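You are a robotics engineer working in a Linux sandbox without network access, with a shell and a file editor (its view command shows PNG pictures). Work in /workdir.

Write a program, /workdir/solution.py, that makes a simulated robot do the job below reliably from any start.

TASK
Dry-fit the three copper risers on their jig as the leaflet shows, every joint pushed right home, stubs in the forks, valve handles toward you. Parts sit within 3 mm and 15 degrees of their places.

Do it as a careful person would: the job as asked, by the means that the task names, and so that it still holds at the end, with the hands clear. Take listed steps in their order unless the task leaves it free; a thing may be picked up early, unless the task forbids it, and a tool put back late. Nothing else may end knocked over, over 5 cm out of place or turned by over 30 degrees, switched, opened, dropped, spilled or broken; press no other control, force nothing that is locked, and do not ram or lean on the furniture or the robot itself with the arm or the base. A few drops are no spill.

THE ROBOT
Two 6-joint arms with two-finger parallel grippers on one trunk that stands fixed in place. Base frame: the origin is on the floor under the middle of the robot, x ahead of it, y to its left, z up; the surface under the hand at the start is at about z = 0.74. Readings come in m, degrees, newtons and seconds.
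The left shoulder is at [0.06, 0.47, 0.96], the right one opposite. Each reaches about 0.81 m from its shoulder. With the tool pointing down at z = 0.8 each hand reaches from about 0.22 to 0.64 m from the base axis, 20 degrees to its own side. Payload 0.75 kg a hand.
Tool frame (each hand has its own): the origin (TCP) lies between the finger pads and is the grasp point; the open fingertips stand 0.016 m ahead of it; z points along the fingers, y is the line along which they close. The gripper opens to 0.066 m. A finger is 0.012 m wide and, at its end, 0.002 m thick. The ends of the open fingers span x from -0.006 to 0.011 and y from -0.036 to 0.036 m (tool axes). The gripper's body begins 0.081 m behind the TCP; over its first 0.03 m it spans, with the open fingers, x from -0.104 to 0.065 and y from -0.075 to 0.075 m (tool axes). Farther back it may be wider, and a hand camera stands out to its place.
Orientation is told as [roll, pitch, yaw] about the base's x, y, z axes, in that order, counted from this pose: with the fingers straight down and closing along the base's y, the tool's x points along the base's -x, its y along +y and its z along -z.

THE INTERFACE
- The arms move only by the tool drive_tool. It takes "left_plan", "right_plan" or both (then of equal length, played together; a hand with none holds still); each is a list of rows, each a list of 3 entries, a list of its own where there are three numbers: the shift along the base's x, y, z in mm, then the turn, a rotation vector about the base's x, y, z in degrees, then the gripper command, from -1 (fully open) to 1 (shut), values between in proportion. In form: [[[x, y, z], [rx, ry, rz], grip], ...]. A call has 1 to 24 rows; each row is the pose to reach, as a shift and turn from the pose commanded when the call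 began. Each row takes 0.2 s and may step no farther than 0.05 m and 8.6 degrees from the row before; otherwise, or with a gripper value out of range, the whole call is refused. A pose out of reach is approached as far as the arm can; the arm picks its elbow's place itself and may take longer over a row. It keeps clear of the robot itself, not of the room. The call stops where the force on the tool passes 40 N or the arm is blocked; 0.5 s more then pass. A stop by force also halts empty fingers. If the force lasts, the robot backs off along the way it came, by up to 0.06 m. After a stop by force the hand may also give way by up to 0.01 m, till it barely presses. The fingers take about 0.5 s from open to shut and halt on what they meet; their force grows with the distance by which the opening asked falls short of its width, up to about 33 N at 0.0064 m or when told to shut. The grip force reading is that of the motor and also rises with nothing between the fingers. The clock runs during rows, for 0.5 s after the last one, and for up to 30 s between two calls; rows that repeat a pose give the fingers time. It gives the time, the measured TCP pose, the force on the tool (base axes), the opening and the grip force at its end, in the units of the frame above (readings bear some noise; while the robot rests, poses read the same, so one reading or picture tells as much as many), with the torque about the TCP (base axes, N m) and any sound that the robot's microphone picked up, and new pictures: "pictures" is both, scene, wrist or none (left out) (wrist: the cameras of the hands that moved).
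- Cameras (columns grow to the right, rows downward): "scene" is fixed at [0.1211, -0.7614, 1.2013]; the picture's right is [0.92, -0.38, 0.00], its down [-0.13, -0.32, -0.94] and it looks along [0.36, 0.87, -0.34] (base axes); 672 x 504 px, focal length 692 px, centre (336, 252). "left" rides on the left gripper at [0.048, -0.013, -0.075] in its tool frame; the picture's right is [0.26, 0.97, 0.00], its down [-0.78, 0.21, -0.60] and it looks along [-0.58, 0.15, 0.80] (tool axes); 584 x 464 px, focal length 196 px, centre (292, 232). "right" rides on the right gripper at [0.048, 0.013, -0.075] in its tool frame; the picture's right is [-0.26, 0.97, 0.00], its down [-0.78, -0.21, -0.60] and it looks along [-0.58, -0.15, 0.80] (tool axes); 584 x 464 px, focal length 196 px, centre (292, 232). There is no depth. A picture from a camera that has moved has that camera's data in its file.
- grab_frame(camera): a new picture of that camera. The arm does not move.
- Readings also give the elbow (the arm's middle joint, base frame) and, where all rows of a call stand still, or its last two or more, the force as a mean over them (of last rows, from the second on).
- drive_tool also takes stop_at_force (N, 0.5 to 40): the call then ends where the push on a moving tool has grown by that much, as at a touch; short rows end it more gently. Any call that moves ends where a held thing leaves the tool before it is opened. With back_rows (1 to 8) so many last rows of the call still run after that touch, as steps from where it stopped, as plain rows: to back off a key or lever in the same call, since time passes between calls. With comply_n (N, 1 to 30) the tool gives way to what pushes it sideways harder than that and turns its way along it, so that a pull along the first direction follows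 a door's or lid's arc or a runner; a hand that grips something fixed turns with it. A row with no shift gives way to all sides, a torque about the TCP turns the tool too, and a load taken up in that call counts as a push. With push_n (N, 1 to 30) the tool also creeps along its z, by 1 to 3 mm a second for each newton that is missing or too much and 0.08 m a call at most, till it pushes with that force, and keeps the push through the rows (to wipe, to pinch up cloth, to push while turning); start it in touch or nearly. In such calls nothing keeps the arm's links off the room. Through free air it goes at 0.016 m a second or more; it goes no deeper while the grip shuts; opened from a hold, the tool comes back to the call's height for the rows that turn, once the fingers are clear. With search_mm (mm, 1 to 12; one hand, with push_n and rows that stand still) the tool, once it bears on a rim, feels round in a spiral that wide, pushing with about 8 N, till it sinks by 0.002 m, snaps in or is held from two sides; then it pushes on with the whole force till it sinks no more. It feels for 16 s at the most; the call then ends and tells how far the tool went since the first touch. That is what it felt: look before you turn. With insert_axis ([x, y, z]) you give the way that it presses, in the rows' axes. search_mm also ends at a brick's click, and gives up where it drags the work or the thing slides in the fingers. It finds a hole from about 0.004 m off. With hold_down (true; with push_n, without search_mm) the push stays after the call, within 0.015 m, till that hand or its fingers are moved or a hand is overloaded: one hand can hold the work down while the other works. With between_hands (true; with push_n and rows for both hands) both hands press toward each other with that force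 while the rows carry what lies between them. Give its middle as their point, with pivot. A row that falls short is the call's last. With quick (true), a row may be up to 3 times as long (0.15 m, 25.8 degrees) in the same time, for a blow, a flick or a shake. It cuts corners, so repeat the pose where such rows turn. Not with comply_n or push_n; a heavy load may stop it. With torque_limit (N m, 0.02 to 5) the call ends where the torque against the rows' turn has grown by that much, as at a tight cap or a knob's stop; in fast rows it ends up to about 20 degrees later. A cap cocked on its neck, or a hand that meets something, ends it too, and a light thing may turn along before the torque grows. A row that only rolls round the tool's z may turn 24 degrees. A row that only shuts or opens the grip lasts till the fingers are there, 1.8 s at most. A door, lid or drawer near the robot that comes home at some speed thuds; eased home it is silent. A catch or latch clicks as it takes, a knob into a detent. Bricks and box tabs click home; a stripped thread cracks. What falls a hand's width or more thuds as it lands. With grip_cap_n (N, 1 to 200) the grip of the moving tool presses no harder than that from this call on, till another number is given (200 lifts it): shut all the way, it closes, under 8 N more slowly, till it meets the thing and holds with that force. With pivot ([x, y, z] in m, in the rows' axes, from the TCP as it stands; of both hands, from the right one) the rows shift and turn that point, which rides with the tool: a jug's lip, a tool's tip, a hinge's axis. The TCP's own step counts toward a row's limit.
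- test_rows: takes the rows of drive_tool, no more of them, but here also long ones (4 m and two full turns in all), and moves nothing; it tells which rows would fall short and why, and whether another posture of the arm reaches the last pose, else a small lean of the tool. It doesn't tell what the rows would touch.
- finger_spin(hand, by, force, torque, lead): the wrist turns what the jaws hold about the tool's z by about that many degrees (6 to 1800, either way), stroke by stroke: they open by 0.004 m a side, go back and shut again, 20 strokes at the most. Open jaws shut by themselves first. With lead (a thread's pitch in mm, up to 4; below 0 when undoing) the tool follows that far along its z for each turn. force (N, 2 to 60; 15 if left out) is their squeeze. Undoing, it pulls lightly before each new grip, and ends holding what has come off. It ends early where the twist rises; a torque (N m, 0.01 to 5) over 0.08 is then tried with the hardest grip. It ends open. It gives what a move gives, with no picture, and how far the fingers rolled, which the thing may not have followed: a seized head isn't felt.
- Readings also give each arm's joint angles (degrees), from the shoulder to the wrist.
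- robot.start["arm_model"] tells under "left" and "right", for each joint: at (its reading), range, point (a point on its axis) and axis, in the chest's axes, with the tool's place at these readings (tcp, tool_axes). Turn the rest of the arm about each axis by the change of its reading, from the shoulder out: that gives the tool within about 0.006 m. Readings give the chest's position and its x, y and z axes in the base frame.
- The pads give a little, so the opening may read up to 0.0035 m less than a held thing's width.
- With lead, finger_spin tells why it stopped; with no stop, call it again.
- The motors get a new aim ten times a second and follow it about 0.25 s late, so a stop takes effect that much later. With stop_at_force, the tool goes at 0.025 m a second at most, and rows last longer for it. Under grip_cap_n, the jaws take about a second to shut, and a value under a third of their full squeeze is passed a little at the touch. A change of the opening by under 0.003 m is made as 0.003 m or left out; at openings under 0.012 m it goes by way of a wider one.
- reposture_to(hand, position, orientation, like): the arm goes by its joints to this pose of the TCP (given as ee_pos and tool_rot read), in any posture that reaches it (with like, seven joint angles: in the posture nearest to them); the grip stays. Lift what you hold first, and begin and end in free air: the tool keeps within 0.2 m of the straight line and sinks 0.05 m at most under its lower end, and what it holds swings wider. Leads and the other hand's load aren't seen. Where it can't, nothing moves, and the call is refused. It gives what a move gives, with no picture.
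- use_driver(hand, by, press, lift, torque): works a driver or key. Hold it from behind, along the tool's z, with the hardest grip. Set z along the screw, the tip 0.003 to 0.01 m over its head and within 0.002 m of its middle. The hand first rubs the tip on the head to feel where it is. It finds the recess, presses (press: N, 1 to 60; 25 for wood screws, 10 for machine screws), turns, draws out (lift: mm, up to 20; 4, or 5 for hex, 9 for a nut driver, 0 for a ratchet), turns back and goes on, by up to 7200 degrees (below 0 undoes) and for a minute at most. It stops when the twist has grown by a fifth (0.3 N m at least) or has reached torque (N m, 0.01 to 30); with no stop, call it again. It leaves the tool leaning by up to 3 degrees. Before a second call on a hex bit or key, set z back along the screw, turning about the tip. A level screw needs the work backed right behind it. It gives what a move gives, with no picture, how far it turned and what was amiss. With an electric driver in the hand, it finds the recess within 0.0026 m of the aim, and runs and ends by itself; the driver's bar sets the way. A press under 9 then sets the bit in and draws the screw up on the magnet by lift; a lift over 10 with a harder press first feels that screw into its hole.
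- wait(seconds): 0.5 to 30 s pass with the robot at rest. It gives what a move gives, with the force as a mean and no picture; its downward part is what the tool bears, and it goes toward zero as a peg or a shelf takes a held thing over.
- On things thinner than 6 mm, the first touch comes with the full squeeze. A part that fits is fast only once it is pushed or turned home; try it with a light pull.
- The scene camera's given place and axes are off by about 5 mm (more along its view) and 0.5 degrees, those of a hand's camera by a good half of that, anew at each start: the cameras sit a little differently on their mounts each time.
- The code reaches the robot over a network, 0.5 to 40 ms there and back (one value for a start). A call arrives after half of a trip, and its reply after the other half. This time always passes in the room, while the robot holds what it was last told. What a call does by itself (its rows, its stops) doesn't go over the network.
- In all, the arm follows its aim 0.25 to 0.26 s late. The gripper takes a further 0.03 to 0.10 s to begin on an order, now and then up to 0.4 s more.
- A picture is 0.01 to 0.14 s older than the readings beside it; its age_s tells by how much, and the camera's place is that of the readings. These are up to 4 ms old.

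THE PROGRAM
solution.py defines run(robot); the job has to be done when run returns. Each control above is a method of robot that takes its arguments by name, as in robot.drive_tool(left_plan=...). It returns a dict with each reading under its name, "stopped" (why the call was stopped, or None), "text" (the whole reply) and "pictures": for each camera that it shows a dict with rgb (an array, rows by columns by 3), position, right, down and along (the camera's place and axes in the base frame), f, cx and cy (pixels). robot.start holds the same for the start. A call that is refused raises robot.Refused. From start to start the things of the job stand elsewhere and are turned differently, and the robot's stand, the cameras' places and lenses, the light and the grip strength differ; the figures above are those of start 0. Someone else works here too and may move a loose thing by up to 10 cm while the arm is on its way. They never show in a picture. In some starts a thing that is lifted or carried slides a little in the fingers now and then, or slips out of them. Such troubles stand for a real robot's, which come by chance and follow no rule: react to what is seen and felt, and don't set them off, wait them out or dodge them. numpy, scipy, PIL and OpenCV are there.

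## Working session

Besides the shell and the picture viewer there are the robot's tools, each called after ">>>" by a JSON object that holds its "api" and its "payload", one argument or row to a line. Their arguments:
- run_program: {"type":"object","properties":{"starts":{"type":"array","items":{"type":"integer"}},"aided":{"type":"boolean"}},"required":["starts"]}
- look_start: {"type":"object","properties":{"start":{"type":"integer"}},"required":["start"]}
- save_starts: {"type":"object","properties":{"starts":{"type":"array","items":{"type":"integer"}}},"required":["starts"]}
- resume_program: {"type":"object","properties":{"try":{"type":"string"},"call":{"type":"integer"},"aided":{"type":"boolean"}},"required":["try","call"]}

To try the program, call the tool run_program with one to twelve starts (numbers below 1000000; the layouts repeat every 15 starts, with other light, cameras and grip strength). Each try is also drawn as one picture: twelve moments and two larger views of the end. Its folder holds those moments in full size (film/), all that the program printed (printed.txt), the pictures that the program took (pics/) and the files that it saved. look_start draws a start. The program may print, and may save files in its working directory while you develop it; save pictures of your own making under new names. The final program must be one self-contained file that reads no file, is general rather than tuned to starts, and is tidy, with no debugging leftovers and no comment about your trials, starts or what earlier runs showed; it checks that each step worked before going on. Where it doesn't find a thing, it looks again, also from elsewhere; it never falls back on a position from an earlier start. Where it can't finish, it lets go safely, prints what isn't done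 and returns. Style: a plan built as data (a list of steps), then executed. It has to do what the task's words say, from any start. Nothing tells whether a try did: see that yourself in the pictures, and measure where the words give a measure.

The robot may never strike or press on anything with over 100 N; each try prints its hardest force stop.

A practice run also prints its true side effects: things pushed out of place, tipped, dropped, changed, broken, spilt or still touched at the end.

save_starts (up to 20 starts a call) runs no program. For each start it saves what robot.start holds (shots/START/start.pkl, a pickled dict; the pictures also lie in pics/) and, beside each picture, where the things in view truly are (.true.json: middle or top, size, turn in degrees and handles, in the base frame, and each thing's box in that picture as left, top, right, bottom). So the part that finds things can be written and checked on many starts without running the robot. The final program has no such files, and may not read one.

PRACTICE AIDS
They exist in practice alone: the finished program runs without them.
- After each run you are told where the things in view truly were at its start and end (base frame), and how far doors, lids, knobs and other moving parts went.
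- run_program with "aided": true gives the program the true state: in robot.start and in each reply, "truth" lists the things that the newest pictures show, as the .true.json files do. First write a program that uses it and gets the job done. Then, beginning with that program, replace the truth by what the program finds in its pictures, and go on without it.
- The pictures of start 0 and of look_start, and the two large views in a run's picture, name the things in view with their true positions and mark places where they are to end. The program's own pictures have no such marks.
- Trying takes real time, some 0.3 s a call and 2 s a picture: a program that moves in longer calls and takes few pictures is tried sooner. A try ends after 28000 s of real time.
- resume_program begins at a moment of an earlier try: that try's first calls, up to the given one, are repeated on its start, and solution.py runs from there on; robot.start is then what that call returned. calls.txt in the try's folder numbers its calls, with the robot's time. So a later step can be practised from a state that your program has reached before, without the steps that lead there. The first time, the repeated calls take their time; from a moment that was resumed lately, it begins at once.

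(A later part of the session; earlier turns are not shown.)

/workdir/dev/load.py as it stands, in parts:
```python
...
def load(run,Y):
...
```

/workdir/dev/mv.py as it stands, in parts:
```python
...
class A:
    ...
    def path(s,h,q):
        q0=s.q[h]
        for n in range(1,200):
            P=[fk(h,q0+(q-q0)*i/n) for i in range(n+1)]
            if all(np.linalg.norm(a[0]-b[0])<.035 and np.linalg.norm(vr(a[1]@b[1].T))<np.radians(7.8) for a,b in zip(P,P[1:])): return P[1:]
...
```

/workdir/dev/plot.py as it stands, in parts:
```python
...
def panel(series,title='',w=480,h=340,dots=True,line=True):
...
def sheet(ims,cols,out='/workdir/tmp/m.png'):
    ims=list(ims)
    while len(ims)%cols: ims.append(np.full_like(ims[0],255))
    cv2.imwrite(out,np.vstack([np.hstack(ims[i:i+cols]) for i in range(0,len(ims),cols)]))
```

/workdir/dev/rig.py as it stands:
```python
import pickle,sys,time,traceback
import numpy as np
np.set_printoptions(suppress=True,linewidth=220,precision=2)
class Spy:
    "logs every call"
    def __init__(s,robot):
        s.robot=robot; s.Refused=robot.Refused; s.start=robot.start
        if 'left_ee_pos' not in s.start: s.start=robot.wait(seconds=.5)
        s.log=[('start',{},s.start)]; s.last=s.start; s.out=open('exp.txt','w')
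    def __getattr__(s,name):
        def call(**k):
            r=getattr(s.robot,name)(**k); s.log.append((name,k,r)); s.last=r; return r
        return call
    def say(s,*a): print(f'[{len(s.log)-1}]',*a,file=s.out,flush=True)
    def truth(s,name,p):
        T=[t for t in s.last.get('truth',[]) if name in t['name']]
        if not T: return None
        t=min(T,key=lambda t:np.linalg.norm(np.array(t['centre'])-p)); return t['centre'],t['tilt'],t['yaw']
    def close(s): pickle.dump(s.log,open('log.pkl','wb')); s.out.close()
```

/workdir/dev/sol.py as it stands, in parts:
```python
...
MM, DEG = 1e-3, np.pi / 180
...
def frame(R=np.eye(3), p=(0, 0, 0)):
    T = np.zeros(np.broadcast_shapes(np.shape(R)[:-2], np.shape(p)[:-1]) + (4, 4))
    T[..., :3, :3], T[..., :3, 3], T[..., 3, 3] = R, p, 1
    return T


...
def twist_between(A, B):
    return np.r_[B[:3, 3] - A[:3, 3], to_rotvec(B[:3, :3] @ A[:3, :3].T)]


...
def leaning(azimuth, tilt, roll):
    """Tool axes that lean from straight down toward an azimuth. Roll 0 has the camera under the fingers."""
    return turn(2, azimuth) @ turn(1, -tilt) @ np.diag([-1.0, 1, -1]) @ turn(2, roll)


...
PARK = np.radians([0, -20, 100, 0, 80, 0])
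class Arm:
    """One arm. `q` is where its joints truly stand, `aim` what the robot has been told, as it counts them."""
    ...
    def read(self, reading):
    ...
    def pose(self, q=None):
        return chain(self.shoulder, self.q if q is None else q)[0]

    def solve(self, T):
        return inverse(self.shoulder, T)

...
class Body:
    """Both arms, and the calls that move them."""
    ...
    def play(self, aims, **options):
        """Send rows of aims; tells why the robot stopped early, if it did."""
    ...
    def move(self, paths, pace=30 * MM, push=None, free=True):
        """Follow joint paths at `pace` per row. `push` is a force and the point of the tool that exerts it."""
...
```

View /workdir/tmp/m.png

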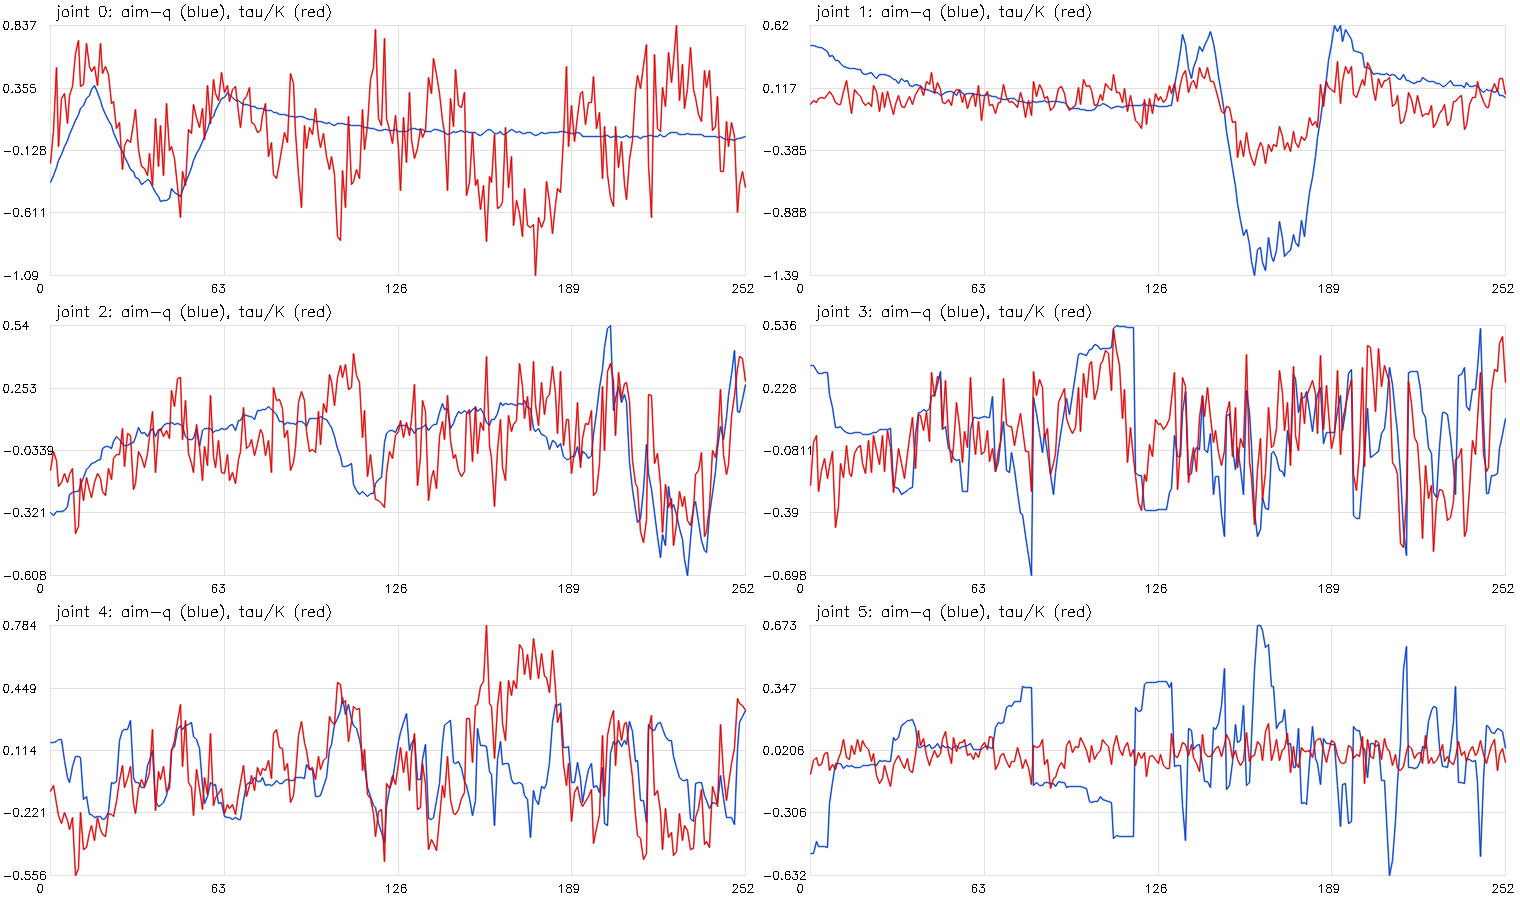

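```bash
cd /workdir; cat > tmp/st2.py <<'EOF'
import sys; sys.path.insert(0,'dev')
from sol import *
import pickle
np.set_printoptions(suppress=True,linewidth=220,precision=2)
D=np.load('runs/013_start6/stairs.npy'); L=pickle.load(open('runs/013_start6/log.pkl','rb'))[-len(D):]
a=Arm('left',L[0][2]); 
a.read(L[0][2]); T0=a.read_pose; A0=a.pose(D[0,11:17]*DEG)
for i in list(range(0,20))+list(range(65,132)):
    n,k,r=L[i]; a.read(r); x=twist_between(T0,a.read_pose); c=twist_between(A0,a.pose(D[i,11:17]*DEG))
    print(int(D[i,0]),'%5.2f'%D[i,1],np.delete(r['left_joint angles'],2),'meas',x[:3]/MM,x[3:]/DEG,' cmd',c[:3]/MM,c[3:]/DEG,r['clock'])
EOF
python3 tmp/st2.py
```

```text
0  0.00 [27.  38.3 76.1 64.8 46.3 87.7] meas [0. 0. 0.] [0. 0. 0.]  cmd [0. 0. 0.] [0. 0. 0.] 10.5
0  0.05 [27.  38.3 76.1 64.8 46.3 87.7] meas [-0.1  0.   0. ] [0. 0. 0.]  cmd [0.35 0.42 0.  ] [-0.   -0.    0.05] 11.3
0  0.10 [27.  38.3 76.1 64.8 46.3 87.8] meas [-0.1 -0.1 -0.1] [0. 0. 0.]  cmd [0.69 0.84 0.  ] [-0.   0.   0.1] 12.0
0  0.15 [27.  38.3 76.1 64.8 46.3 87.8] meas [-0.1 -0.1 -0.2] [ 0.01 -0.06 -0.02]  cmd [1.03 1.27 0.  ] [-0.    0.    0.15] 12.7
0  0.20 [27.  38.3 76.1 64.8 46.3 87.8] meas [-0.1 -0.1 -0.2] [ 0.01 -0.06 -0.02]  cmd [1.38 1.69 0.  ] [-0.   0.   0.2] 13.4
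0  0.25 [27.  38.4 76.1 64.8 46.4 87.8] meas [-0.6 -0.2 -0.3] [ 0.   0.  -0.1]  cmd [1.72 2.11 0.  ] [ 0.   -0.    0.25] 14.2
0  0.30 [27.  38.4 76.1 64.8 46.5 87.8] meas [-0.8 -0.3 -0.4] [-0.01  0.06 -0.18]  cmd [2.07 2.54 0.  ] [-0.  -0.   0.3] 14.9
0  0.35 [27.  38.4 76.  64.7 46.5 88. ] meas [-0.7 -0.2 -0.6] [ 0.06  0.24 -0.13]  cmd [2.41 2.96 0.  ] [ 0.   -0.    0.35] 15.6
0  0.40 [27.  38.4 76.  64.6 46.4 88.1] meas [-0.4 -0.1 -0.6] [ 0.06  0.24 -0.03]  cmd [2.75 3.38 0.  ] [-0.   0.   0.4] 16.3
0  0.45 [27.  38.4 76.  64.5 46.4 88.2] meas [-0.3  0.  -1.3] [0.15 0.26 0.07]  cmd [3.09 3.81 0.  ] [0.   0.   0.45] 17.1
0  0.50 [27.  38.4 76.  64.5 46.4 88.2] meas [-0.3  0.  -1.3] [0.15 0.26 0.07]  cmd [3.44 4.23 0.  ] [ 0.  -0.   0.5] 17.8
0  0.55 [27.  38.5 76.  64.5 46.4 88.2] meas [-0.2  0.  -1.3] [0.15 0.26 0.07]  cmd [3.78 4.66 0.  ] [-0.    0.    0.55] 18.5
0  0.60 [27.  38.5 76.  64.5 46.6 88.2] meas [-0.6  0.  -1.3] [ 0.13  0.37 -0.19]  cmd [4.12 5.08 0.  ] [0.  0.  0.6] 19.2
0  0.65 [27.  38.5 75.9 64.5 46.6 88.2] meas [-0.5  0.  -1.2] [ 0.14  0.32 -0.11]  cmd [4.46 5.51 0.  ] [ 0.   -0.    0.65] 20.0
0  0.70 [27.  38.5 75.9 64.5 46.7 88.2] meas [-0.6  0.1 -1.2] [ 0.13  0.37 -0.19]  cmd [4.8  5.93 0.  ] [ 0.  -0.   0.7] 20.7
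0  0.75 [27.  38.5 75.9 64.5 46.7 88.2] meas [-0.5  0.1 -1.1] [ 0.13  0.37 -0.19]  cmd [5.14 6.36 0.  ] [ 0.   -0.    0.75] 21.4
0  0.80 [26.9 38.5 75.9 64.5 46.7 88.2] meas [-0.4  0.2 -1.1] [ 0.13  0.37 -0.19]  cmd [5.48 6.79 0.  ] [ 0.  -0.   0.8] 22.1
0  0.75 [26.9 38.5 75.9 64.5 46.7 88.2] meas [-0.3  0.2 -1.1] [ 0.13  0.37 -0.19]  cmd [5.14 6.36 0.  ] [ 0.   -0.    0.75] 22.9
0  0.70 [26.9 38.5 75.9 64.5 46.7 88.2] meas [-0.2  0.3 -1.1] [ 0.13  0.37 -0.19]  cmd [4.8  5.93 0.  ] [ 0.  -0.   0.7] 23.6
0  0.65 [26.9 38.5 75.8 64.5 46.7 88.2] meas [-0.1  0.3 -1.1] [ 0.13  0.37 -0.19]  cmd [4.46 5.51 0.  ] [ 0.   -0.    0.65] 24.3
3  0.00 [27.7 38.7 75.7 64.6 46.7 88.3] meas [-4.9 -6.2 -2.1] [ 0.1   0.54 -0.84]  cmd [0. 0. 0.] [0. 0. 0.] 57.6
3  0.10 [27.6 38.7 75.7 64.6 46.7 88.3] meas [-4.8 -6.1 -2.1] [ 0.1   0.54 -0.84]  cmd [-0.03  0.14 -0.21] [ 0.08 -0.04 -0.04] 58.3
3  0.20 [27.6 38.7 75.7 64.1 46.7 88.4] meas [-4.9 -5.1 -3.3] [ 0.43  0.43 -0.89]  cmd [-0.06  0.27 -0.42] [ 0.16 -0.08 -0.08] 59.0
3  0.30 [27.6 38.8 75.7 64.  46.7 88.4] meas [-4.8 -5.1 -3.3] [ 0.43  0.43 -0.89]  cmd [-0.09  0.41 -0.63] [ 0.25 -0.13 -0.12] 59.8
3  0.40 [27.6 38.8 75.7 64.  46.7 88.4] meas [-4.7 -5.  -3.3] [ 0.43  0.43 -0.89]  cmd [-0.12  0.54 -0.84] [ 0.33 -0.17 -0.15] 60.5
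3  0.50 [27.6 38.8 75.7 64.  46.6 88.4] meas [-4.1 -4.9 -3.2] [ 0.44  0.37 -0.81]  cmd [-0.14  0.68 -1.06] [ 0.41 -0.21 -0.19] 61.2
3  0.60 [27.6 38.8 75.7 63.7 46.5 88.5] meas [-3.9 -4.3 -3.9] [ 0.77  0.25 -0.86]  cmd [-0.17  0.82 -1.27] [ 0.49 -0.25 -0.23] 62.0
3  0.70 [27.6 38.8 75.7 63.6 46.5 88.5] meas [-3.9 -4.1 -4.1] [ 0.88  0.21 -0.88]  cmd [-0.2   0.96 -1.48] [ 0.57 -0.3  -0.27] 62.7
3  0.80 [27.6 38.8 75.7 63.6 46.5 88.5] meas [-3.8 -4.  -4.1] [ 0.88  0.21 -0.88]  cmd [-0.23  1.09 -1.69] [ 0.66 -0.34 -0.31] 63.4
3  0.70 [27.6 38.8 75.7 63.6 46.5 88.5] meas [-3.8 -4.  -4.1] [ 0.88  0.21 -0.78]  cmd [-0.2   0.96 -1.48] [ 0.57 -0.3  -0.27] 64.1
3  0.60 [27.6 38.8 75.6 63.6 46.5 88.5] meas [-3.7 -3.9 -4.2] [ 0.88  0.21 -0.78]  cmd [-0.17  0.82 -1.27] [ 0.49 -0.25 -0.23] 64.8
3  0.50 [27.6 38.8 75.6 63.6 46.5 88.5] meas [-3.7 -3.9 -4.2] [ 0.88  0.21 -0.78]  cmd [-0.14  0.68 -1.06] [ 0.41 -0.21 -0.19] 65.6
3  0.40 [27.6 38.8 75.6 63.7 46.5 88.6] meas [-3.6 -4.  -4. ] [ 0.77  0.25 -0.66]  cmd [-0.12  0.54 -0.84] [ 0.33 -0.17 -0.15] 66.3
3  0.30 [27.6 38.8 75.6 63.7 46.5 88.6] meas [-3.6 -3.9 -4. ] [ 0.76  0.31 -0.75]  cmd [-0.09  0.41 -0.63] [ 0.25 -0.13 -0.12] 67.0
3  0.20 [27.6 38.8 75.6 63.7 46.5 88.6] meas [-3.5 -3.9 -4. ] [ 0.76  0.31 -0.75]  cmd [-0.06  0.27 -0.42] [ 0.16 -0.08 -0.08] 67.7
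3  0.10 [27.6 38.8 75.6 63.7 46.5 88.6] meas [-3.6 -3.9 -4. ] [ 0.76  0.31 -0.75]  cmd [-0.03  0.14 -0.21] [ 0.08 -0.04 -0.04] 68.5
3  0.00 [27.6 38.8 75.6 64.7 46.5 88.1] meas [-3.2 -5.1 -2. ] [ 0.05  0.3  -0.61]  cmd [0. 0. 0.] [0. 0. 0.] 69.2
3 -0.10 [27.5 38.8 75.6 64.7 46.5 88.1] meas [-3.2 -5.1 -2.1] [ 0.05  0.3  -0.51]  cmd [ 0.03 -0.14  0.21] [-0.08  0.04  0.04] 69.9
3 -0.20 [27.5 38.8 75.7 64.7 46.5 88.1] meas [-3.2 -5.  -2.2] [ 0.04  0.35 -0.59]  cmd [ 0.06 -0.27  0.42] [-0.16  0.08  0.08] 70.6
3 -0.30 [27.5 38.8 75.7 64.7 46.5 88.1] meas [-3.2 -5.  -2.2] [ 0.04  0.35 -0.59]  cmd [ 0.09 -0.4   0.64] [-0.25  0.13  0.12] 71.4
3 -0.40 [27.5 38.8 75.7 64.9 46.5 88.1] meas [-3.1 -5.2 -1.8] [-0.08  0.45 -0.46]  cmd [ 0.12 -0.54  0.85] [-0.33  0.17  0.15] 72.1
3 -0.50 [27.5 38.8 75.7 64.9 46.5 88.1] meas [-3.  -5.2 -1.9] [-0.08  0.45 -0.46]  cmd [ 0.15 -0.67  1.06] [-0.41  0.21  0.19] 72.8
3 -0.60 [27.5 38.8 75.7 64.9 46.5 88.1] meas [-3.  -5.1 -1.9] [-0.08  0.45 -0.46]  cmd [ 0.18 -0.81  1.27] [-0.49  0.25  0.23] 73.5
3 -0.70 [27.5 38.8 75.7 64.9 46.5 88.1] meas [-3.  -5.1 -1.9] [-0.08  0.45 -0.46]  cmd [ 0.21 -0.94  1.48] [-0.57  0.3   0.27] 74.3
3 -0.80 [27.5 38.8 75.7 65.1 46.5 88.1] meas [-2.9 -5.3 -1.5] [-0.29  0.46 -0.34]  cmd [ 0.24 -1.07  1.7 ] [-0.66  0.34  0.31] 75.0
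3 -0.70 [27.5 38.8 75.7 65.1 46.5 88.1] meas [-2.8 -5.4 -1.4] [-0.3   0.52 -0.33]  cmd [ 0.21 -0.94  1.48] [-0.57  0.3   0.27] 75.7
3 -0.60 [27.5 38.8 75.7 65.1 46.5 88.1] meas [-2.8 -5.4 -1.5] [-0.3   0.52 -0.33]  cmd [ 0.18 -0.81  1.27] [-0.49  0.25  0.23] 76.4
3 -0.50 [27.5 38.8 75.7 65.1 46.5 88.1] meas [-2.8 -5.3 -1.5] [-0.3   0.52 -0.33]  cmd [ 0.15 -0.67  1.06] [-0.41  0.21  0.19] 77.2
3 -0.40 [27.5 38.8 75.7 65.1 46.4 88.1] meas [-2.6 -5.1 -1.9] [-0.19  0.48 -0.34]  cmd [ 0.12 -0.54  0.85] [-0.33  0.17  0.15] 78.0
3 -0.30 [27.5 38.8 75.7 64.9 46.5 88.1] meas [-2.5 -4.9 -2.4] [-0.07  0.39 -0.38]  cmd [ 0.09 -0.4   0.64] [-0.25  0.13  0.12] 78.7
3 -0.20 [27.5 38.8 75.7 64.9 46.5 88.1] meas [-2.5 -4.9 -2.4] [-0.07  0.39 -0.38]  cmd [ 0.06 -0.27  0.42] [-0.16  0.08  0.08] 79.4
3 -0.10 [27.5 38.8 75.7 64.9 46.6 88.1] meas [-2.9 -4.9 -2.4] [-0.09  0.5  -0.54]  cmd [ 0.03 -0.14  0.21] [-0.08  0.04  0.04] 80.2
3  0.00 [27.5 38.8 75.7 64.9 46.6 88.1] meas [-2.9 -4.9 -2.4] [-0.09  0.5  -0.54]  cmd [0. 0. 0.] [0. 0. 0.] 80.9
4  0.00 [27.5 38.8 75.7 64.9 46.6 88.1] meas [-2.8 -4.9 -2.4] [-0.09  0.5  -0.54]  cmd [0. 0. 0.] [0. 0. 0.] 81.6
4  0.05 [27.5 38.8 75.7 64.9 46.6 88.1] meas [-2.8 -4.8 -2.5] [-0.09  0.5  -0.54]  cmd [-0.17 -0.03  0.  ] [-0.01  0.03 -0.04] 82.3
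4  0.10 [27.5 38.8 75.7 64.9 46.6 88.1] meas [-2.8 -4.7 -2.6] [-0.09  0.5  -0.54]  cmd [-0.34 -0.07  0.  ] [-0.01  0.05 -0.08] 83.0
4  0.15 [27.5 38.8 75.7 64.9 46.5 88. ] meas [-2.6 -4.7 -2.7] [-0.08  0.45 -0.46]  cmd [-0.51 -0.1   0.01] [-0.02  0.08 -0.13] 83.8
4  0.20 [27.4 38.8 75.7 64.9 46.5 88. ] meas [-2.7 -4.6 -2.8] [-0.08  0.45 -0.46]  cmd [-0.68 -0.14  0.01] [-0.02  0.11 -0.17] 84.5
4  0.25 [27.4 38.8 75.8 64.9 46.5 88. ] meas [-2.5 -4.5 -2.9] [-0.08  0.45 -0.36]  cmd [-0.85 -0.17  0.01] [-0.03  0.13 -0.21] 85.2
4  0.30 [27.4 38.8 75.8 64.9 46.5 88. ] meas [-3.  -4.5 -2.9] [-0.08  0.45 -0.36]  cmd [-1.03 -0.2   0.01] [-0.04  0.16 -0.25] 85.9
4  0.35 [27.4 38.8 75.8 64.9 46.5 88. ] meas [-3.2 -4.4 -3.2] [ 0.    0.52 -0.34]  cmd [-1.2  -0.24  0.02] [-0.04  0.19 -0.29] 86.7
4  0.40 [27.4 38.8 75.9 64.9 46.5 88. ] meas [-3.2 -4.3 -3.3] [ 0.    0.52 -0.34]  cmd [-1.37 -0.27  0.02] [-0.05  0.21 -0.33] 87.4
4  0.35 [27.4 38.8 75.9 64.9 46.5 88. ] meas [-3.3 -4.3 -3.4] [-0.01  0.58 -0.42]  cmd [-1.2  -0.24  0.02] [-0.04  0.19 -0.29] 88.1
4  0.30 [27.4 38.8 75.9 64.9 46.4 88. ] meas [-2.9 -4.2 -3.6] [ 0.    0.52 -0.34]  cmd [-1.03 -0.2   0.01] [-0.04  0.16 -0.25] 88.8
4  0.25 [27.4 38.8 75.9 64.9 46.4 88. ] meas [-2.9 -4.2 -3.7] [-0.01  0.58 -0.42]  cmd [-0.85 -0.17  0.01] [-0.03  0.13 -0.21] 89.6
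4  0.20 [27.4 38.8 76.  65.  46.4 87.8] meas [-3.1 -4.1 -4. ] [ 0.    0.52 -0.44]  cmd [-0.68 -0.14  0.01] [-0.02  0.11 -0.17] 90.3
4  0.15 [27.4 38.8 76.  65.  46.4 87.8] meas [-3.2 -4.1 -4.1] [ 0.    0.52 -0.34]  cmd [-0.51 -0.1   0.01] [-0.02  0.08 -0.13] 91.0
4  0.10 [27.4 38.8 76.  65.  46.4 87.8] meas [-3.3 -4.  -4.2] [ 0.    0.52 -0.34]  cmd [-0.34 -0.07  0.  ] [-0.01  0.05 -0.08] 91.7
4  0.05 [27.4 38.8 76.  65.  46.4 87.8] meas [-3.3 -4.  -4.2] [-0.01  0.58 -0.42]  cmd [-0.17 -0.03  0.  ] [-0.01  0.03 -0.04] 92.5
4  0.00 [27.4 38.8 76.  65.  46.4 87.8] meas [-3.3 -3.9 -4.2] [-0.01  0.58 -0.42]  cmd [0. 0. 0.] [0. 0. 0.] 93.2
4 -0.05 [27.4 38.8 76.  65.  46.5 87.8] meas [-3.6 -3.9 -4.2] [-0.01  0.58 -0.42]  cmd [ 0.17  0.03 -0.  ] [ 0.01 -0.03  0.04] 93.9
4 -0.10 [27.4 38.8 76.  65.  46.5 87.8] meas [-3.5 -3.9 -4.1] [-0.01  0.58 -0.42]  cmd [ 0.34  0.07 -0.  ] [ 0.01 -0.05  0.08] 94.6
4 -0.15 [27.4 38.8 76.  65.  46.5 87.8] meas [-3.5 -3.9 -4.1] [-0.01  0.58 -0.42]  cmd [ 0.51  0.1  -0.01] [ 0.02 -0.08  0.13] 95.3
4 -0.20 [27.4 38.8 76.  64.3 46.5 88.5] meas [-3.3 -2.9 -5.3] [ 0.47  0.73 -0.3 ]  cmd [ 0.68  0.14 -0.01] [ 0.02 -0.11  0.17] 96.1
4 -0.25 [27.4 38.8 76.  64.3 46.5 88.5] meas [-3.3 -2.9 -5.2] [ 0.47  0.73 -0.4 ]  cmd [ 0.85  0.17 -0.01] [ 0.03 -0.13  0.21] 96.8
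4 -0.30 [27.4 38.8 76.  64.3 46.5 88.5] meas [-3.2 -2.9 -5.1] [ 0.47  0.73 -0.4 ]  cmd [ 1.02  0.21 -0.01] [ 0.04 -0.16  0.25] 97.5
4 -0.35 [27.4 38.8 75.8 64.1 46.5 88.6] meas [-2.8 -3.  -4.2] [ 0.49  0.62 -0.34]  cmd [ 1.2   0.24 -0.01] [ 0.04 -0.19  0.29] 98.2
4 -0.40 [27.4 38.8 75.7 64.1 46.2 88.6] meas [-1.9 -2.9 -4.2] [ 0.52  0.5  -0.17]  cmd [ 1.37  0.28 -0.01] [ 0.05 -0.21  0.33] 99.0
4 -0.35 [27.4 38.8 75.7 64.1 46.2 88.6] meas [-1.6 -2.8 -4.1] [ 0.53  0.45 -0.09]  cmd [ 1.2   0.24 -0.01] [ 0.04 -0.19  0.29] 99.7
4 -0.30 [27.4 38.8 75.7 64.1 46.2 88.6] meas [-1.6 -2.8 -4.1] [ 0.53  0.45 -0.09]  cmd [ 1.02  0.21 -0.01] [ 0.04 -0.16  0.25] 100.4
4 -0.25 [27.4 38.8 75.7 64.1 46.1 88.6] meas [-1.5 -2.8 -4.1] [ 0.53  0.45 -0.09]  cmd [ 0.85  0.17 -0.01] [ 0.03 -0.13  0.21] 101.1
4 -0.20 [27.4 38.8 75.7 64.1 46.1 88.6] meas [-1.1 -2.8 -4. ] [ 0.54  0.39 -0.01]  cmd [ 0.68  0.14 -0.01] [ 0.02 -0.11  0.17] 101.9
4 -0.15 [27.4 38.8 75.7 64.1 46.1 88.6] meas [-1.1 -2.8 -4. ] [ 0.54  0.39 -0.01]  cmd [ 0.51  0.1  -0.01] [ 0.02 -0.08  0.13] 102.6
4 -0.10 [27.4 38.8 75.7 64.1 46.1 88.6] meas [-1.1 -2.8 -4. ] [ 0.54  0.39 -0.01]  cmd [ 0.34  0.07 -0.  ] [ 0.01 -0.05  0.08] 103.3
4 -0.05 [27.4 38.8 75.7 64.1 46.1 88.6] meas [-1.1 -2.8 -4. ] [ 0.54  0.39 -0.01]  cmd [ 0.17  0.03 -0.  ] [ 0.01 -0.03  0.04] 104.0
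4  0.00 [27.4 38.8 75.7 64.2 46.3 88.6] meas [-2.1 -3.1 -3.9] [ 0.41  0.54 -0.26]  cmd [0. 0. 0.] [0. 0. 0.] 104.8
1  0.00 [27.4 38.8 75.7 64.2 46.3 88.6] meas [-2.  -3.2 -3.8] [ 0.41  0.54 -0.16]  cmd [0. 0. 0.] [0. 0. 0.] 105.5
```

```bash
cd /workdir; cat > solution.py <<'EOF'
import sys; sys.path.insert(0,'/workdir/dev')
from sol import *
from rig import *
def run(robot):
    s=Spy(robot); b=Body(s); a=b.left; rng=np.random.default_rng(0)
    try:
        b.move({x:PARK for x in b.arms})
        q=a.solve(frame(leaning(-80*DEG,55*DEG,180*DEG),(.54,.08,.92)))
        b.move({a:q}); b.move({a:q},pace=2*MM); base=a.aim.copy(); s.wait(seconds=30)
        E=np.eye(6)*DEG; out={}
        modes={'plain':[0*E[0]],'still5':[0*E[0]]*5,'q5dither':np.outer([2,-2,2,0],E[5]),'q5ramp':np.outer([-4.5,-3,-1.5,0],E[5]),
          'q1dither':np.outer([.4,-.4,.4,-.4,0],E[1]),'q5kick1.5':np.outer([1.5,0],E[5]),'q5kick6':np.outer([6,0],E[5]),'q4kick':np.outer([2,0],E[4]),'q3kick':np.outer([2,0],E[3]),'q0dither':np.outer([.3,-.3,.3,-.3,0],E[0])}
        for name,m in modes.items():
            R=[]
            for k in range(16):
                aim=base+np.r_[0,0,0,rng.uniform(-1,1,2),0]*DEG
                b.play({a:aim+np.array(m)}); R.append(np.r_[a.counted-aim,aim-base]/DEG)
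            R=np.array(R); out[name]=R; s.say(name,'mean',R[:,:6].mean(0),'sd',R[:,:6].std(0))
        pickle.dump(out,open('modes.pkl','wb'))
    finally: s.close()
EOF
```

```text
(no output)
```

>>> {"api": "run_program", "payload": {
  "starts": [6]
}}

```text
start 6: the program ran to its end; ended at 228 s after 164 calls; force stops 0; side effects: none; picture: runs/014_start6/film.png
truly, at the start (base frame, m): medium cut tube middle [0.408, 0.172, 0.778], turned 90.0 degrees; medium cut tube middle [0.456, 0.218, 0.778], turned 90.0 degrees; medium cut tube middle [0.504, 0.172, 0.778], turned 90.0 degrees; bright copper tee middle [0.29, 0.131, 0.749], turned -154.0 degrees; bright copper tee middle [0.291, -0.084, 0.749], turned 169.0 degrees; bright copper elbow middle [0.38, -0.019, 0.749], turned 176.0 degrees; long cut tube middle [0.538, -0.19, 0.754], turned 0.0 degrees; bright end cap middle [0.546, 0.14, 0.747], turned 58.0 degrees; long cut tube middle [0.49, -0.19, 0.754], turned 0.0 degrees; bright end cap middle [0.433, -0.026, 0.747], turned 80.0 degrees; long cut tube middle [0.442, -0.19, 0.754], turned 0.0 degrees; bright end cap middle [0.425, 0.062, 0.747], turned 7.0 degrees; short cut tube middle [0.306, 0.251, 0.762], turned 70.0 degrees; short cut tube middle [0.437, 0.276, 0.762], turned -10.0 degrees; red-handled ball valve middle [0.385, -0.103, 0.765], turned -90.0 degrees; water hammer arrester middle [0.363, 0.21, 0.78], turned 49.0 degrees
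truly, at the end (base frame, m): medium cut tube middle [0.408, 0.172, 0.778], turned 90.0 degrees; medium cut tube middle [0.456, 0.218, 0.778], turned 90.0 degrees; medium cut tube middle [0.504, 0.172, 0.778], turned 90.0 degrees; bright copper tee middle [0.29, 0.131, 0.749], turned -154.0 degrees; bright copper tee middle [0.291, -0.084, 0.749], turned 169.0 degrees; bright copper elbow middle [0.38, -0.019, 0.749], turned 176.0 degrees; long cut tube middle [0.538, -0.19, 0.754], turned 0.0 degrees; bright end cap middle [0.546, 0.14, 0.747], turned 58.0 degrees; long cut tube middle [0.49, -0.19, 0.754], turned 0.0 degrees; bright end cap middle [0.433, -0.026, 0.747], turned 80.0 degrees; long cut tube middle [0.442, -0.19, 0.754], turned 0.0 degrees; bright end cap middle [0.425, 0.062, 0.747], turned 7.0 degrees; short cut tube middle [0.306, 0.251, 0.762], turned 70.0 degrees; short cut tube middle [0.437, 0.276, 0.762], turned -10.0 degrees; red-handled ball valve middle [0.385, -0.103, 0.765], turned -90.0 degrees; water hammer arrester middle [0.363, 0.21, 0.78], turned 49.0 degrees
```

```bash
cd /workdir; cat runs/014_start6/exp.txt
```

```text
[20] plain mean [0.18 1.04 0.58 0.54 0.02 0.22] sd [0.01 0.03 0.03 0.29 0.24 0.18]
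[36] still5 mean [ 0.11  1.14  0.57  0.61 -0.04  0.19] sd [0.03 0.04 0.04 0.37 0.18 0.1 ]
[52] q5dither mean [ 0.03  1.2   0.67  0.56 -0.13  0.51] sd [0.02 0.01 0.09 0.12 0.11 0.25]
[68] q5ramp mean [ 0.01  1.23  0.58  0.55 -0.11 -0.14] sd [0.01 0.02 0.05 0.13 0.15 0.22]
[84] q1dither mean [-0.02  1.22  0.7   0.68 -0.12  0.09] sd [0.01 0.02 0.05 0.15 0.16 0.17]
[100] q5kick1.5 mean [-0.03  1.21  0.63  0.69 -0.05  0.37] sd [0.01 0.02 0.05 0.17 0.15 0.17]
[116] q5kick6 mean [-0.03  1.23  0.59  0.63 -0.1   0.53] sd [0.01 0.01 0.02 0.2  0.14 0.27]
[132] q4kick mean [-0.04  1.21  0.59  0.65  0.05  0.12] sd [0.01 0.01 0.05 0.22 0.1  0.13]
[148] q3kick mean [-0.04  1.23  0.47  0.96 -0.08  0.03] sd [0.01 0.03 0.05 0.19 0.15 0.15]
[164] q0dither mean [-0.03  1.26  0.55  0.57 -0.    0.15] sd [0.01 0.02 0.06 0.19 0.12 0.13]
```

```bash
cd /workdir; python3 - <<'EOF'
import sys; sys.path.insert(0,'dev')
from plot import *
import pickle
np.set_printoptions(suppress=True,linewidth=220,precision=2)
O=pickle.load(open('runs/014_start6/modes.pkl','rb')); ims=[]
for k,R in O.items():
    d=np.diff(R[:,9:11],axis=0); r=R[1:,3:6]
    A=np.c_[np.ones(len(d)),np.sign(d)]; c=np.linalg.lstsq(A,r,rcond=None)[0]; 
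    print(k,'fric q3',c[1,0].round(2),'q4',c[2,1].round(2),'res',(r-A@c).std(0))
    ims.append(panel([(d[:,0],r[:,0]-.6),(d[:,1],r[:,1])],k,w=380,h=280,line=False))
sheet(ims,4)
EOF
```

```text
plain fric q3 -0.13 q4 -0.13 res [0.27 0.2  0.17]
still5 fric q3 -0.12 q4 -0.08 res [0.34 0.16 0.1 ]
q5dither fric q3 -0.02 q4 -0.06 res [0.11 0.09 0.25]
q5ramp fric q3 0.09 q4 0.01 res [0.1  0.15 0.2 ]
q1dither fric q3 -0.04 q4 -0.1 res [0.1  0.12 0.15]
q5kick1.5 fric q3 -0.12 q4 -0.04 res [0.14 0.15 0.15]
q5kick6 fric q3 -0.1 q4 0.01 res [0.17 0.13 0.27]
q4kick fric q3 -0.07 q4 -0.01 res [0.19 0.1  0.11]
q3kick fric q3 -0.02 q4 -0.03 res [0.19 0.15 0.15]
q0dither fric q3 -0.0 q4 -0.02 res [0.15 0.11 0.09]
```

View /workdir/tmp/m.png

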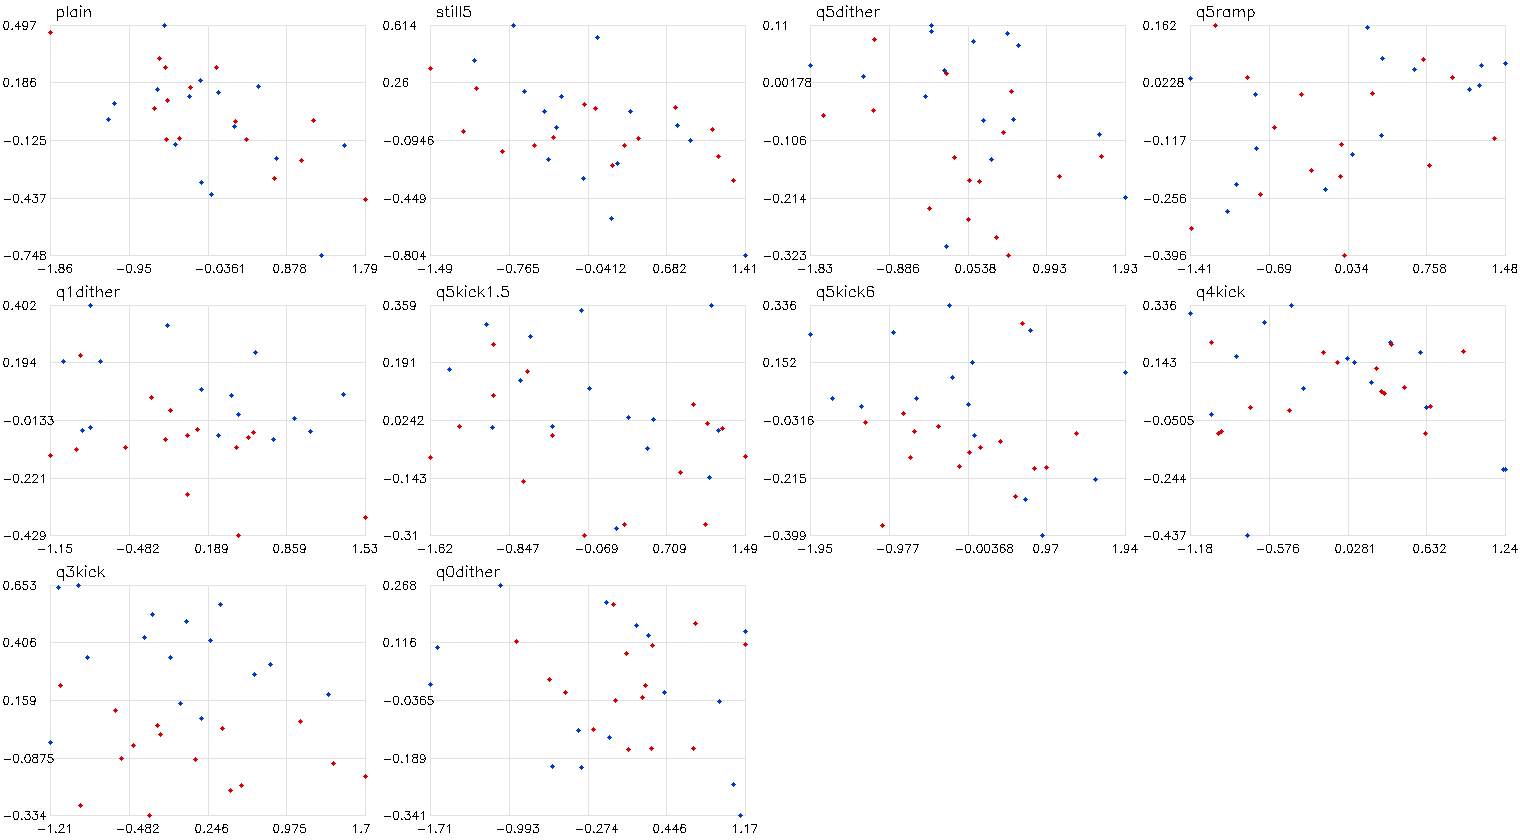

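```bash
cd /workdir
sed -n '/^def project/,$p' dev/geo.py; cat dev/cal45.py; cat dev/mont.py; cat runs/007_start6/pics/020_left.json
```

```text
def project(v,P):
    c=(np.asarray(P)-v['t'])@v['R']; return c[...,:2]/np.maximum(c[...,2:],1e-3)*v['f']+[v['cx']-.5,v['cy']-.5]
def feat(v):
    if 'F' not in v:
        L=np.log(cv2.GaussianBlur(v['rgb'].astype(np.float32),(0,0),.6)+20)
        v['F']=np.dstack([L.mean(2)*.6,(L[...,0]-L[...,1])*1.6,(L[...,0]+L[...,1])/2-L[...,2]])
    return v['F']
def sample(img,uv):
    sh=uv.shape[:-1]; u=uv.reshape(-1,2).astype(np.float32); n=len(u); u=np.pad(u,((0,-n%1024),(0,0))).reshape(-1,1024,2)
    o=cv2.remap(img,u,None,cv2.INTER_LINEAR,borderMode=cv2.BORDER_REPLICATE)
    return o.reshape(-1,*img.shape[2:])[:n].reshape(*sh,*img.shape[2:])
def profiles(v,shape,T,others,reach,step=2*MM):
    "visible outline points, their picture normals, edge strength along the normals"
    P,Tn,N=outline(shape,app(inv(T),v['t']),step); idx=np.arange(len(P)); P=app(T,P); Tn=Tn@T[:3,:3].T
    uv=project(v,P); h,w=v['rgb'].shape[:2]
    ok=(uv[:,0]>4)&(uv[:,0]<w-5)&(uv[:,1]>4)&(uv[:,1]<h-5)&((P-v['t'])@v['R'][:,2]>.02)
    for sh,To,g in [(shape,T,-.25*MM)]+others+v.get('own',[]):
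        if ok.any(): ok[ok]=~hidden(sh,To,P[ok],v['t'],g)
    if ok.sum()<3: return None
    P,Tn,uv,idx=P[ok],Tn[ok],uv[ok],idx[ok]
    t=unit(project(v,P+1e-4*Tn)-uv); n=t[:,::-1]*[1,-1]
    G=np.stack([((project(v,P+1e-4*e)-uv)*n).sum(1)/1e-4 for e in np.eye(3)],1)
    s=np.arange(-reach-.5,reach+.75,.5)
    at=uv[:,None]+s[None,:,None]*n[:,None]
    c=sum(sample(feat(v),at+k*t[:,None]) for k in (-1,0,1))/3
    g=np.linalg.norm(c[:,2:]-c[:,:-2],axis=2)
    return dict(P=P,uv=uv,n=n,G=G,g=g,s=s[1:-1],idx=idx)
def peaks(g,s):
    l,m,r=g[:,:-2],g[:,1:-1],g[:,2:]
    top=(m>=l)&(m>r); off=s[1:-1]+.25*(l-r)/np.minimum(l-2*m+r,-1e-6)*top
    return off,top*m*m/(m*m+.06**2)
def draw(v,items,scale=2,col=(0,255,255)):
    im=cv2.resize(v['rgb'][...,::-1],None,fx=scale,fy=scale,interpolation=cv2.INTER_CUBIC)
    for k,(sh,T) in enumerate(items):
        p=profiles(v,sh,T,[(a,b,0) for j,(a,b) in enumerate(items) if j!=k],1,1.5*MM)
        if p:
            for u in ((p['uv']+.5)*scale).astype(int): im[u[1],u[0]]=col
    return im
import sys; sys.path.insert(0,'/workdir/dev')
from load import *
Y=pickle.load(open('runs/004_start6/cal2.pkl','rb'))[2]
V=load('runs/004_start6',Y); V5=load('runs/005_start6',Y)
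for v in V5: v['i']+=100
V+=[v for v in V5 if v['i']<=133 or v['c']=='right']
feats(V)
sig=np.r_[[.03]*6,[.006]*3,[.003]*3,[.01]*3,[.005]*3,[1e-6]*2]
kba(V,tracks(V,.03),Y,[5,3,2,1,1,.7],sig,(.003,.01))
X=kba(V,tracks(V,.008),Y,[2,1,.7,.5,.5],sig,(.003,.01))
for v in V:
    del v['d']
    R,t=campose(v,Y[int(v['c']=='left')]); print(v['i'],v['c'][0],np.degrees(v['q']).round(),((v['t']-t)*1000).round(1),np.degrees(vr(v['R']@R.T)).round(1))
pickle.dump((V,X,Y),open('tmp/cal45.pkl','wb'))
import cv2,sys,numpy as np
def mont(files,out,cols=3,scale=1.0,crop=None):
    ims=[]
    for f in files:
        im=cv2.imread(f) if isinstance(f,str) else f
        if crop: im=im[crop[1]:crop[3],crop[0]:crop[2]]
        im=cv2.resize(im,None,fx=scale,fy=scale,interpolation=cv2.INTER_CUBIC if scale>1 else cv2.INTER_AREA)
        if isinstance(f,str): cv2.putText(im,f.split('/')[-1][:-4],(3,14),0,.5,(0,255,255),1)
        ims.append(im)
    H=max(i.shape[0] for i in ims); W=max(i.shape[1] for i in ims)
    ims=[cv2.copyMakeBorder(i,0,H-i.shape[0],0,W-i.shape[1],0) for i in ims]
    while len(ims)%cols: ims.append(np.zeros_like(ims[0]))
    cv2.imwrite(out,np.vstack([np.hstack(ims[i:i+cols]) for i in range(0,len(ims),cols)]))
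if __name__=='__main__':
    a=sys.argv[1:]; crop=None
    if a[3].startswith('crop='): crop=[int(x) for x in a.pop(3)[5:].split(',')]
    mont(a[3:],a[0],int(a[1]),float(a[2]),crop)
{"position": [0.5292, 0.1041, 0.926], "right": [-0.3973, -0.8623, 0.3139], "down": [-0.915, 0.3461, -0.2072], "along": [0.0701, -0.3696, -0.9266], "f": 195.9, "cx": 292.0, "cy": 232.0, "age_s": 0.044}
```

```bash
cd /workdir; python3 - <<'EOF'
import pickle,numpy as np
np.set_printoptions(suppress=True,linewidth=220,precision=2)
for f in ['tmp/cal45.pkl','runs/004_start6/cal.pkl','runs/004_start6/cal2.pkl']:
    V,X,Y=pickle.load(open(f,'rb')); print(f,len(V))
    for y in Y: print(np.degrees(y[:6]),np.degrees(y[6:9]),y[9:12]*1000,np.degrees(y[12:15]),y[15:18]*1000)
d=pickle.load(open('shots/6/start.pkl','rb')); print(d.keys()); print(d['arm_model']['left'])
EOF
cat runs/004_start6/solution.py; python3 dev/mont.py tmp/m.png 4 0.66 $(ls runs/004_start6/pics/*[et]t.png runs/004_start6/pics/*right.png | sort -u | head -20)
```

```text
tmp/cal45.pkl 78
[ 0.98 -0.23 -0.04 -1.82 -0.72 -1.3 ] [ 0.28 -0.11 -0.1 ] [ 3.18 -2.7   1.6 ] [-0.09 -0.08  0.11] [-1.51 -1.21 -1.04]
[ 1.23 -0.19 -0.3  -3.18  1.86  1.39] [-0.01  0.09  0.16] [-0.97 -1.3  -0.25] [-0.08  0.17  0.14] [0.56 1.45 0.57]
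runs/004_start6/cal.pkl 42
[ 1.23 -0.16  0.33 -1.91 -1.16 -1.32] [ 0.28 -0.06 -0.08] [ 3.23 -2.93  1.97] [-0. -0.  0.] [-0. -0. -0.]
[ 1.59 -0.22  0.17 -3.37  1.57  1.5 ] [-0.01  0.11  0.16] [-0.86 -1.24 -1.16] [-0.  0.  0.] [0. 0. 0.]
runs/004_start6/cal2.pkl 42
[ 1.09  0.1  -0.44 -1.82 -0.61 -1.26] [ 0.28 -0.07 -0.05] [ 3.14 -2.99  2.66] [-0.12 -0.04  0.12] [-1.14 -2.82 -1.24]
[ 1.22  0.45 -0.39 -3.38  1.62  1.44] [-0.02  0.1   0.16] [-1.06 -1.27  0.53] [-0.2  -0.03  0.14] [0.69 3.21 1.86]
dict_keys(['stopped', 'text', 'clock', 'left_ee_pos', 'left_tool_rot', 'left_wrist_force', 'left_torque', 'left_width', 'left_grasp_force', 'left_joint angles', 'left_elbow', 'right_ee_pos', 'right_tool_rot', 'right_wrist_force', 'right_torque', 'right_width', 'right_grasp_force', 'right_joint angles', 'right_elbow', 'chest position', 'chest axes', 'pictures', 'arm_model'])
{'at': [50.93, 11.99, 0.0, 75.81, 0.06, 93.44, 50.78], 'range': [[-175.0, 175.0], [-104.0, 70.0], [0.0, 0.0], [2.0, 178.0], [-175.0, 175.0], [-105.0, 126.0], [-175.0, 175.0]], 'point': [[0.06, 0.47, -0.048], [0.06, 0.47, 0.0], [0.06, 0.47, 0.0], [0.136, 0.3764, 0.2811], [0.262, 0.2212, 0.2887], [0.325, 0.1437, 0.2926], [0.3234, 0.1453, 0.1879]], 'axis': [[0.0, 0.0, -1.0], [0.7763, 0.6303, 0.0], [0.0, 0.0, 0.0], [0.7763, 0.6303, 0.0], [-0.6299, 0.7758, -0.0383], [0.7764, 0.6303, -0.0011], [0.0145, -0.0161, 0.9998]], 'slides': [False, False, False, False, False, False, False], 'tcp': [0.3221, 0.1469, 0.0929], 'tool_axes': [[-0.9999, 0.0017, 0.0137], [0.0019, 0.9999, 0.0161], [-0.0137, 0.0161, -0.9998]]}
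import sys; sys.path.insert(0,'/workdir/dev')
from mv import *
def run(robot):
    a=A(robot)
    rng=np.random.default_rng(0)
    park={h:np.radians([0,-20,100,0,80,0]) for h in SIDE}
    a.goq(**park)
    for h in SIDE:
        s=SIDE[h]
        V=[((.35,-.15,.95),0,0),((.40,-.10,.92),10,0),((.42,-.05,.90),10,30),((.40,0,.90),15,-20),((.45,-.05,.90),25,0),((.45,-.02,.90),30,40),
           ((.42,-.1,.93),20,90),((.45,-.08,.93),35,130),((.48,-.05,.92),45,165),((.52,-.03,.90),50,170),((.54,-.07,.88),50,170),((.54,0.0,.89),55,170),((.50,0.0,.96),60,170),((.46,-.03,.99),60,170),
           ((.45,-.15,.95),30,170),((.35,-.15,.93),20,170),((.33,-.05,.90),20,170),((.33,-.05,.90),10,90),((.33,-.1,.90),0,0),((.45,-.2,.88),0,0),((.45,-.2,.88),0,-60)]
        for p,t,r in V:
            p=np.array(p)*[1,s,1]
            a.go(h,p,lean(azim(h,p),t,r*s),pics='both')
        a.goq(**{h:park[h]})
    a.save()ls: cannot access 'runs/004_start6/pics/*[et]t.png': No such file or directory
```

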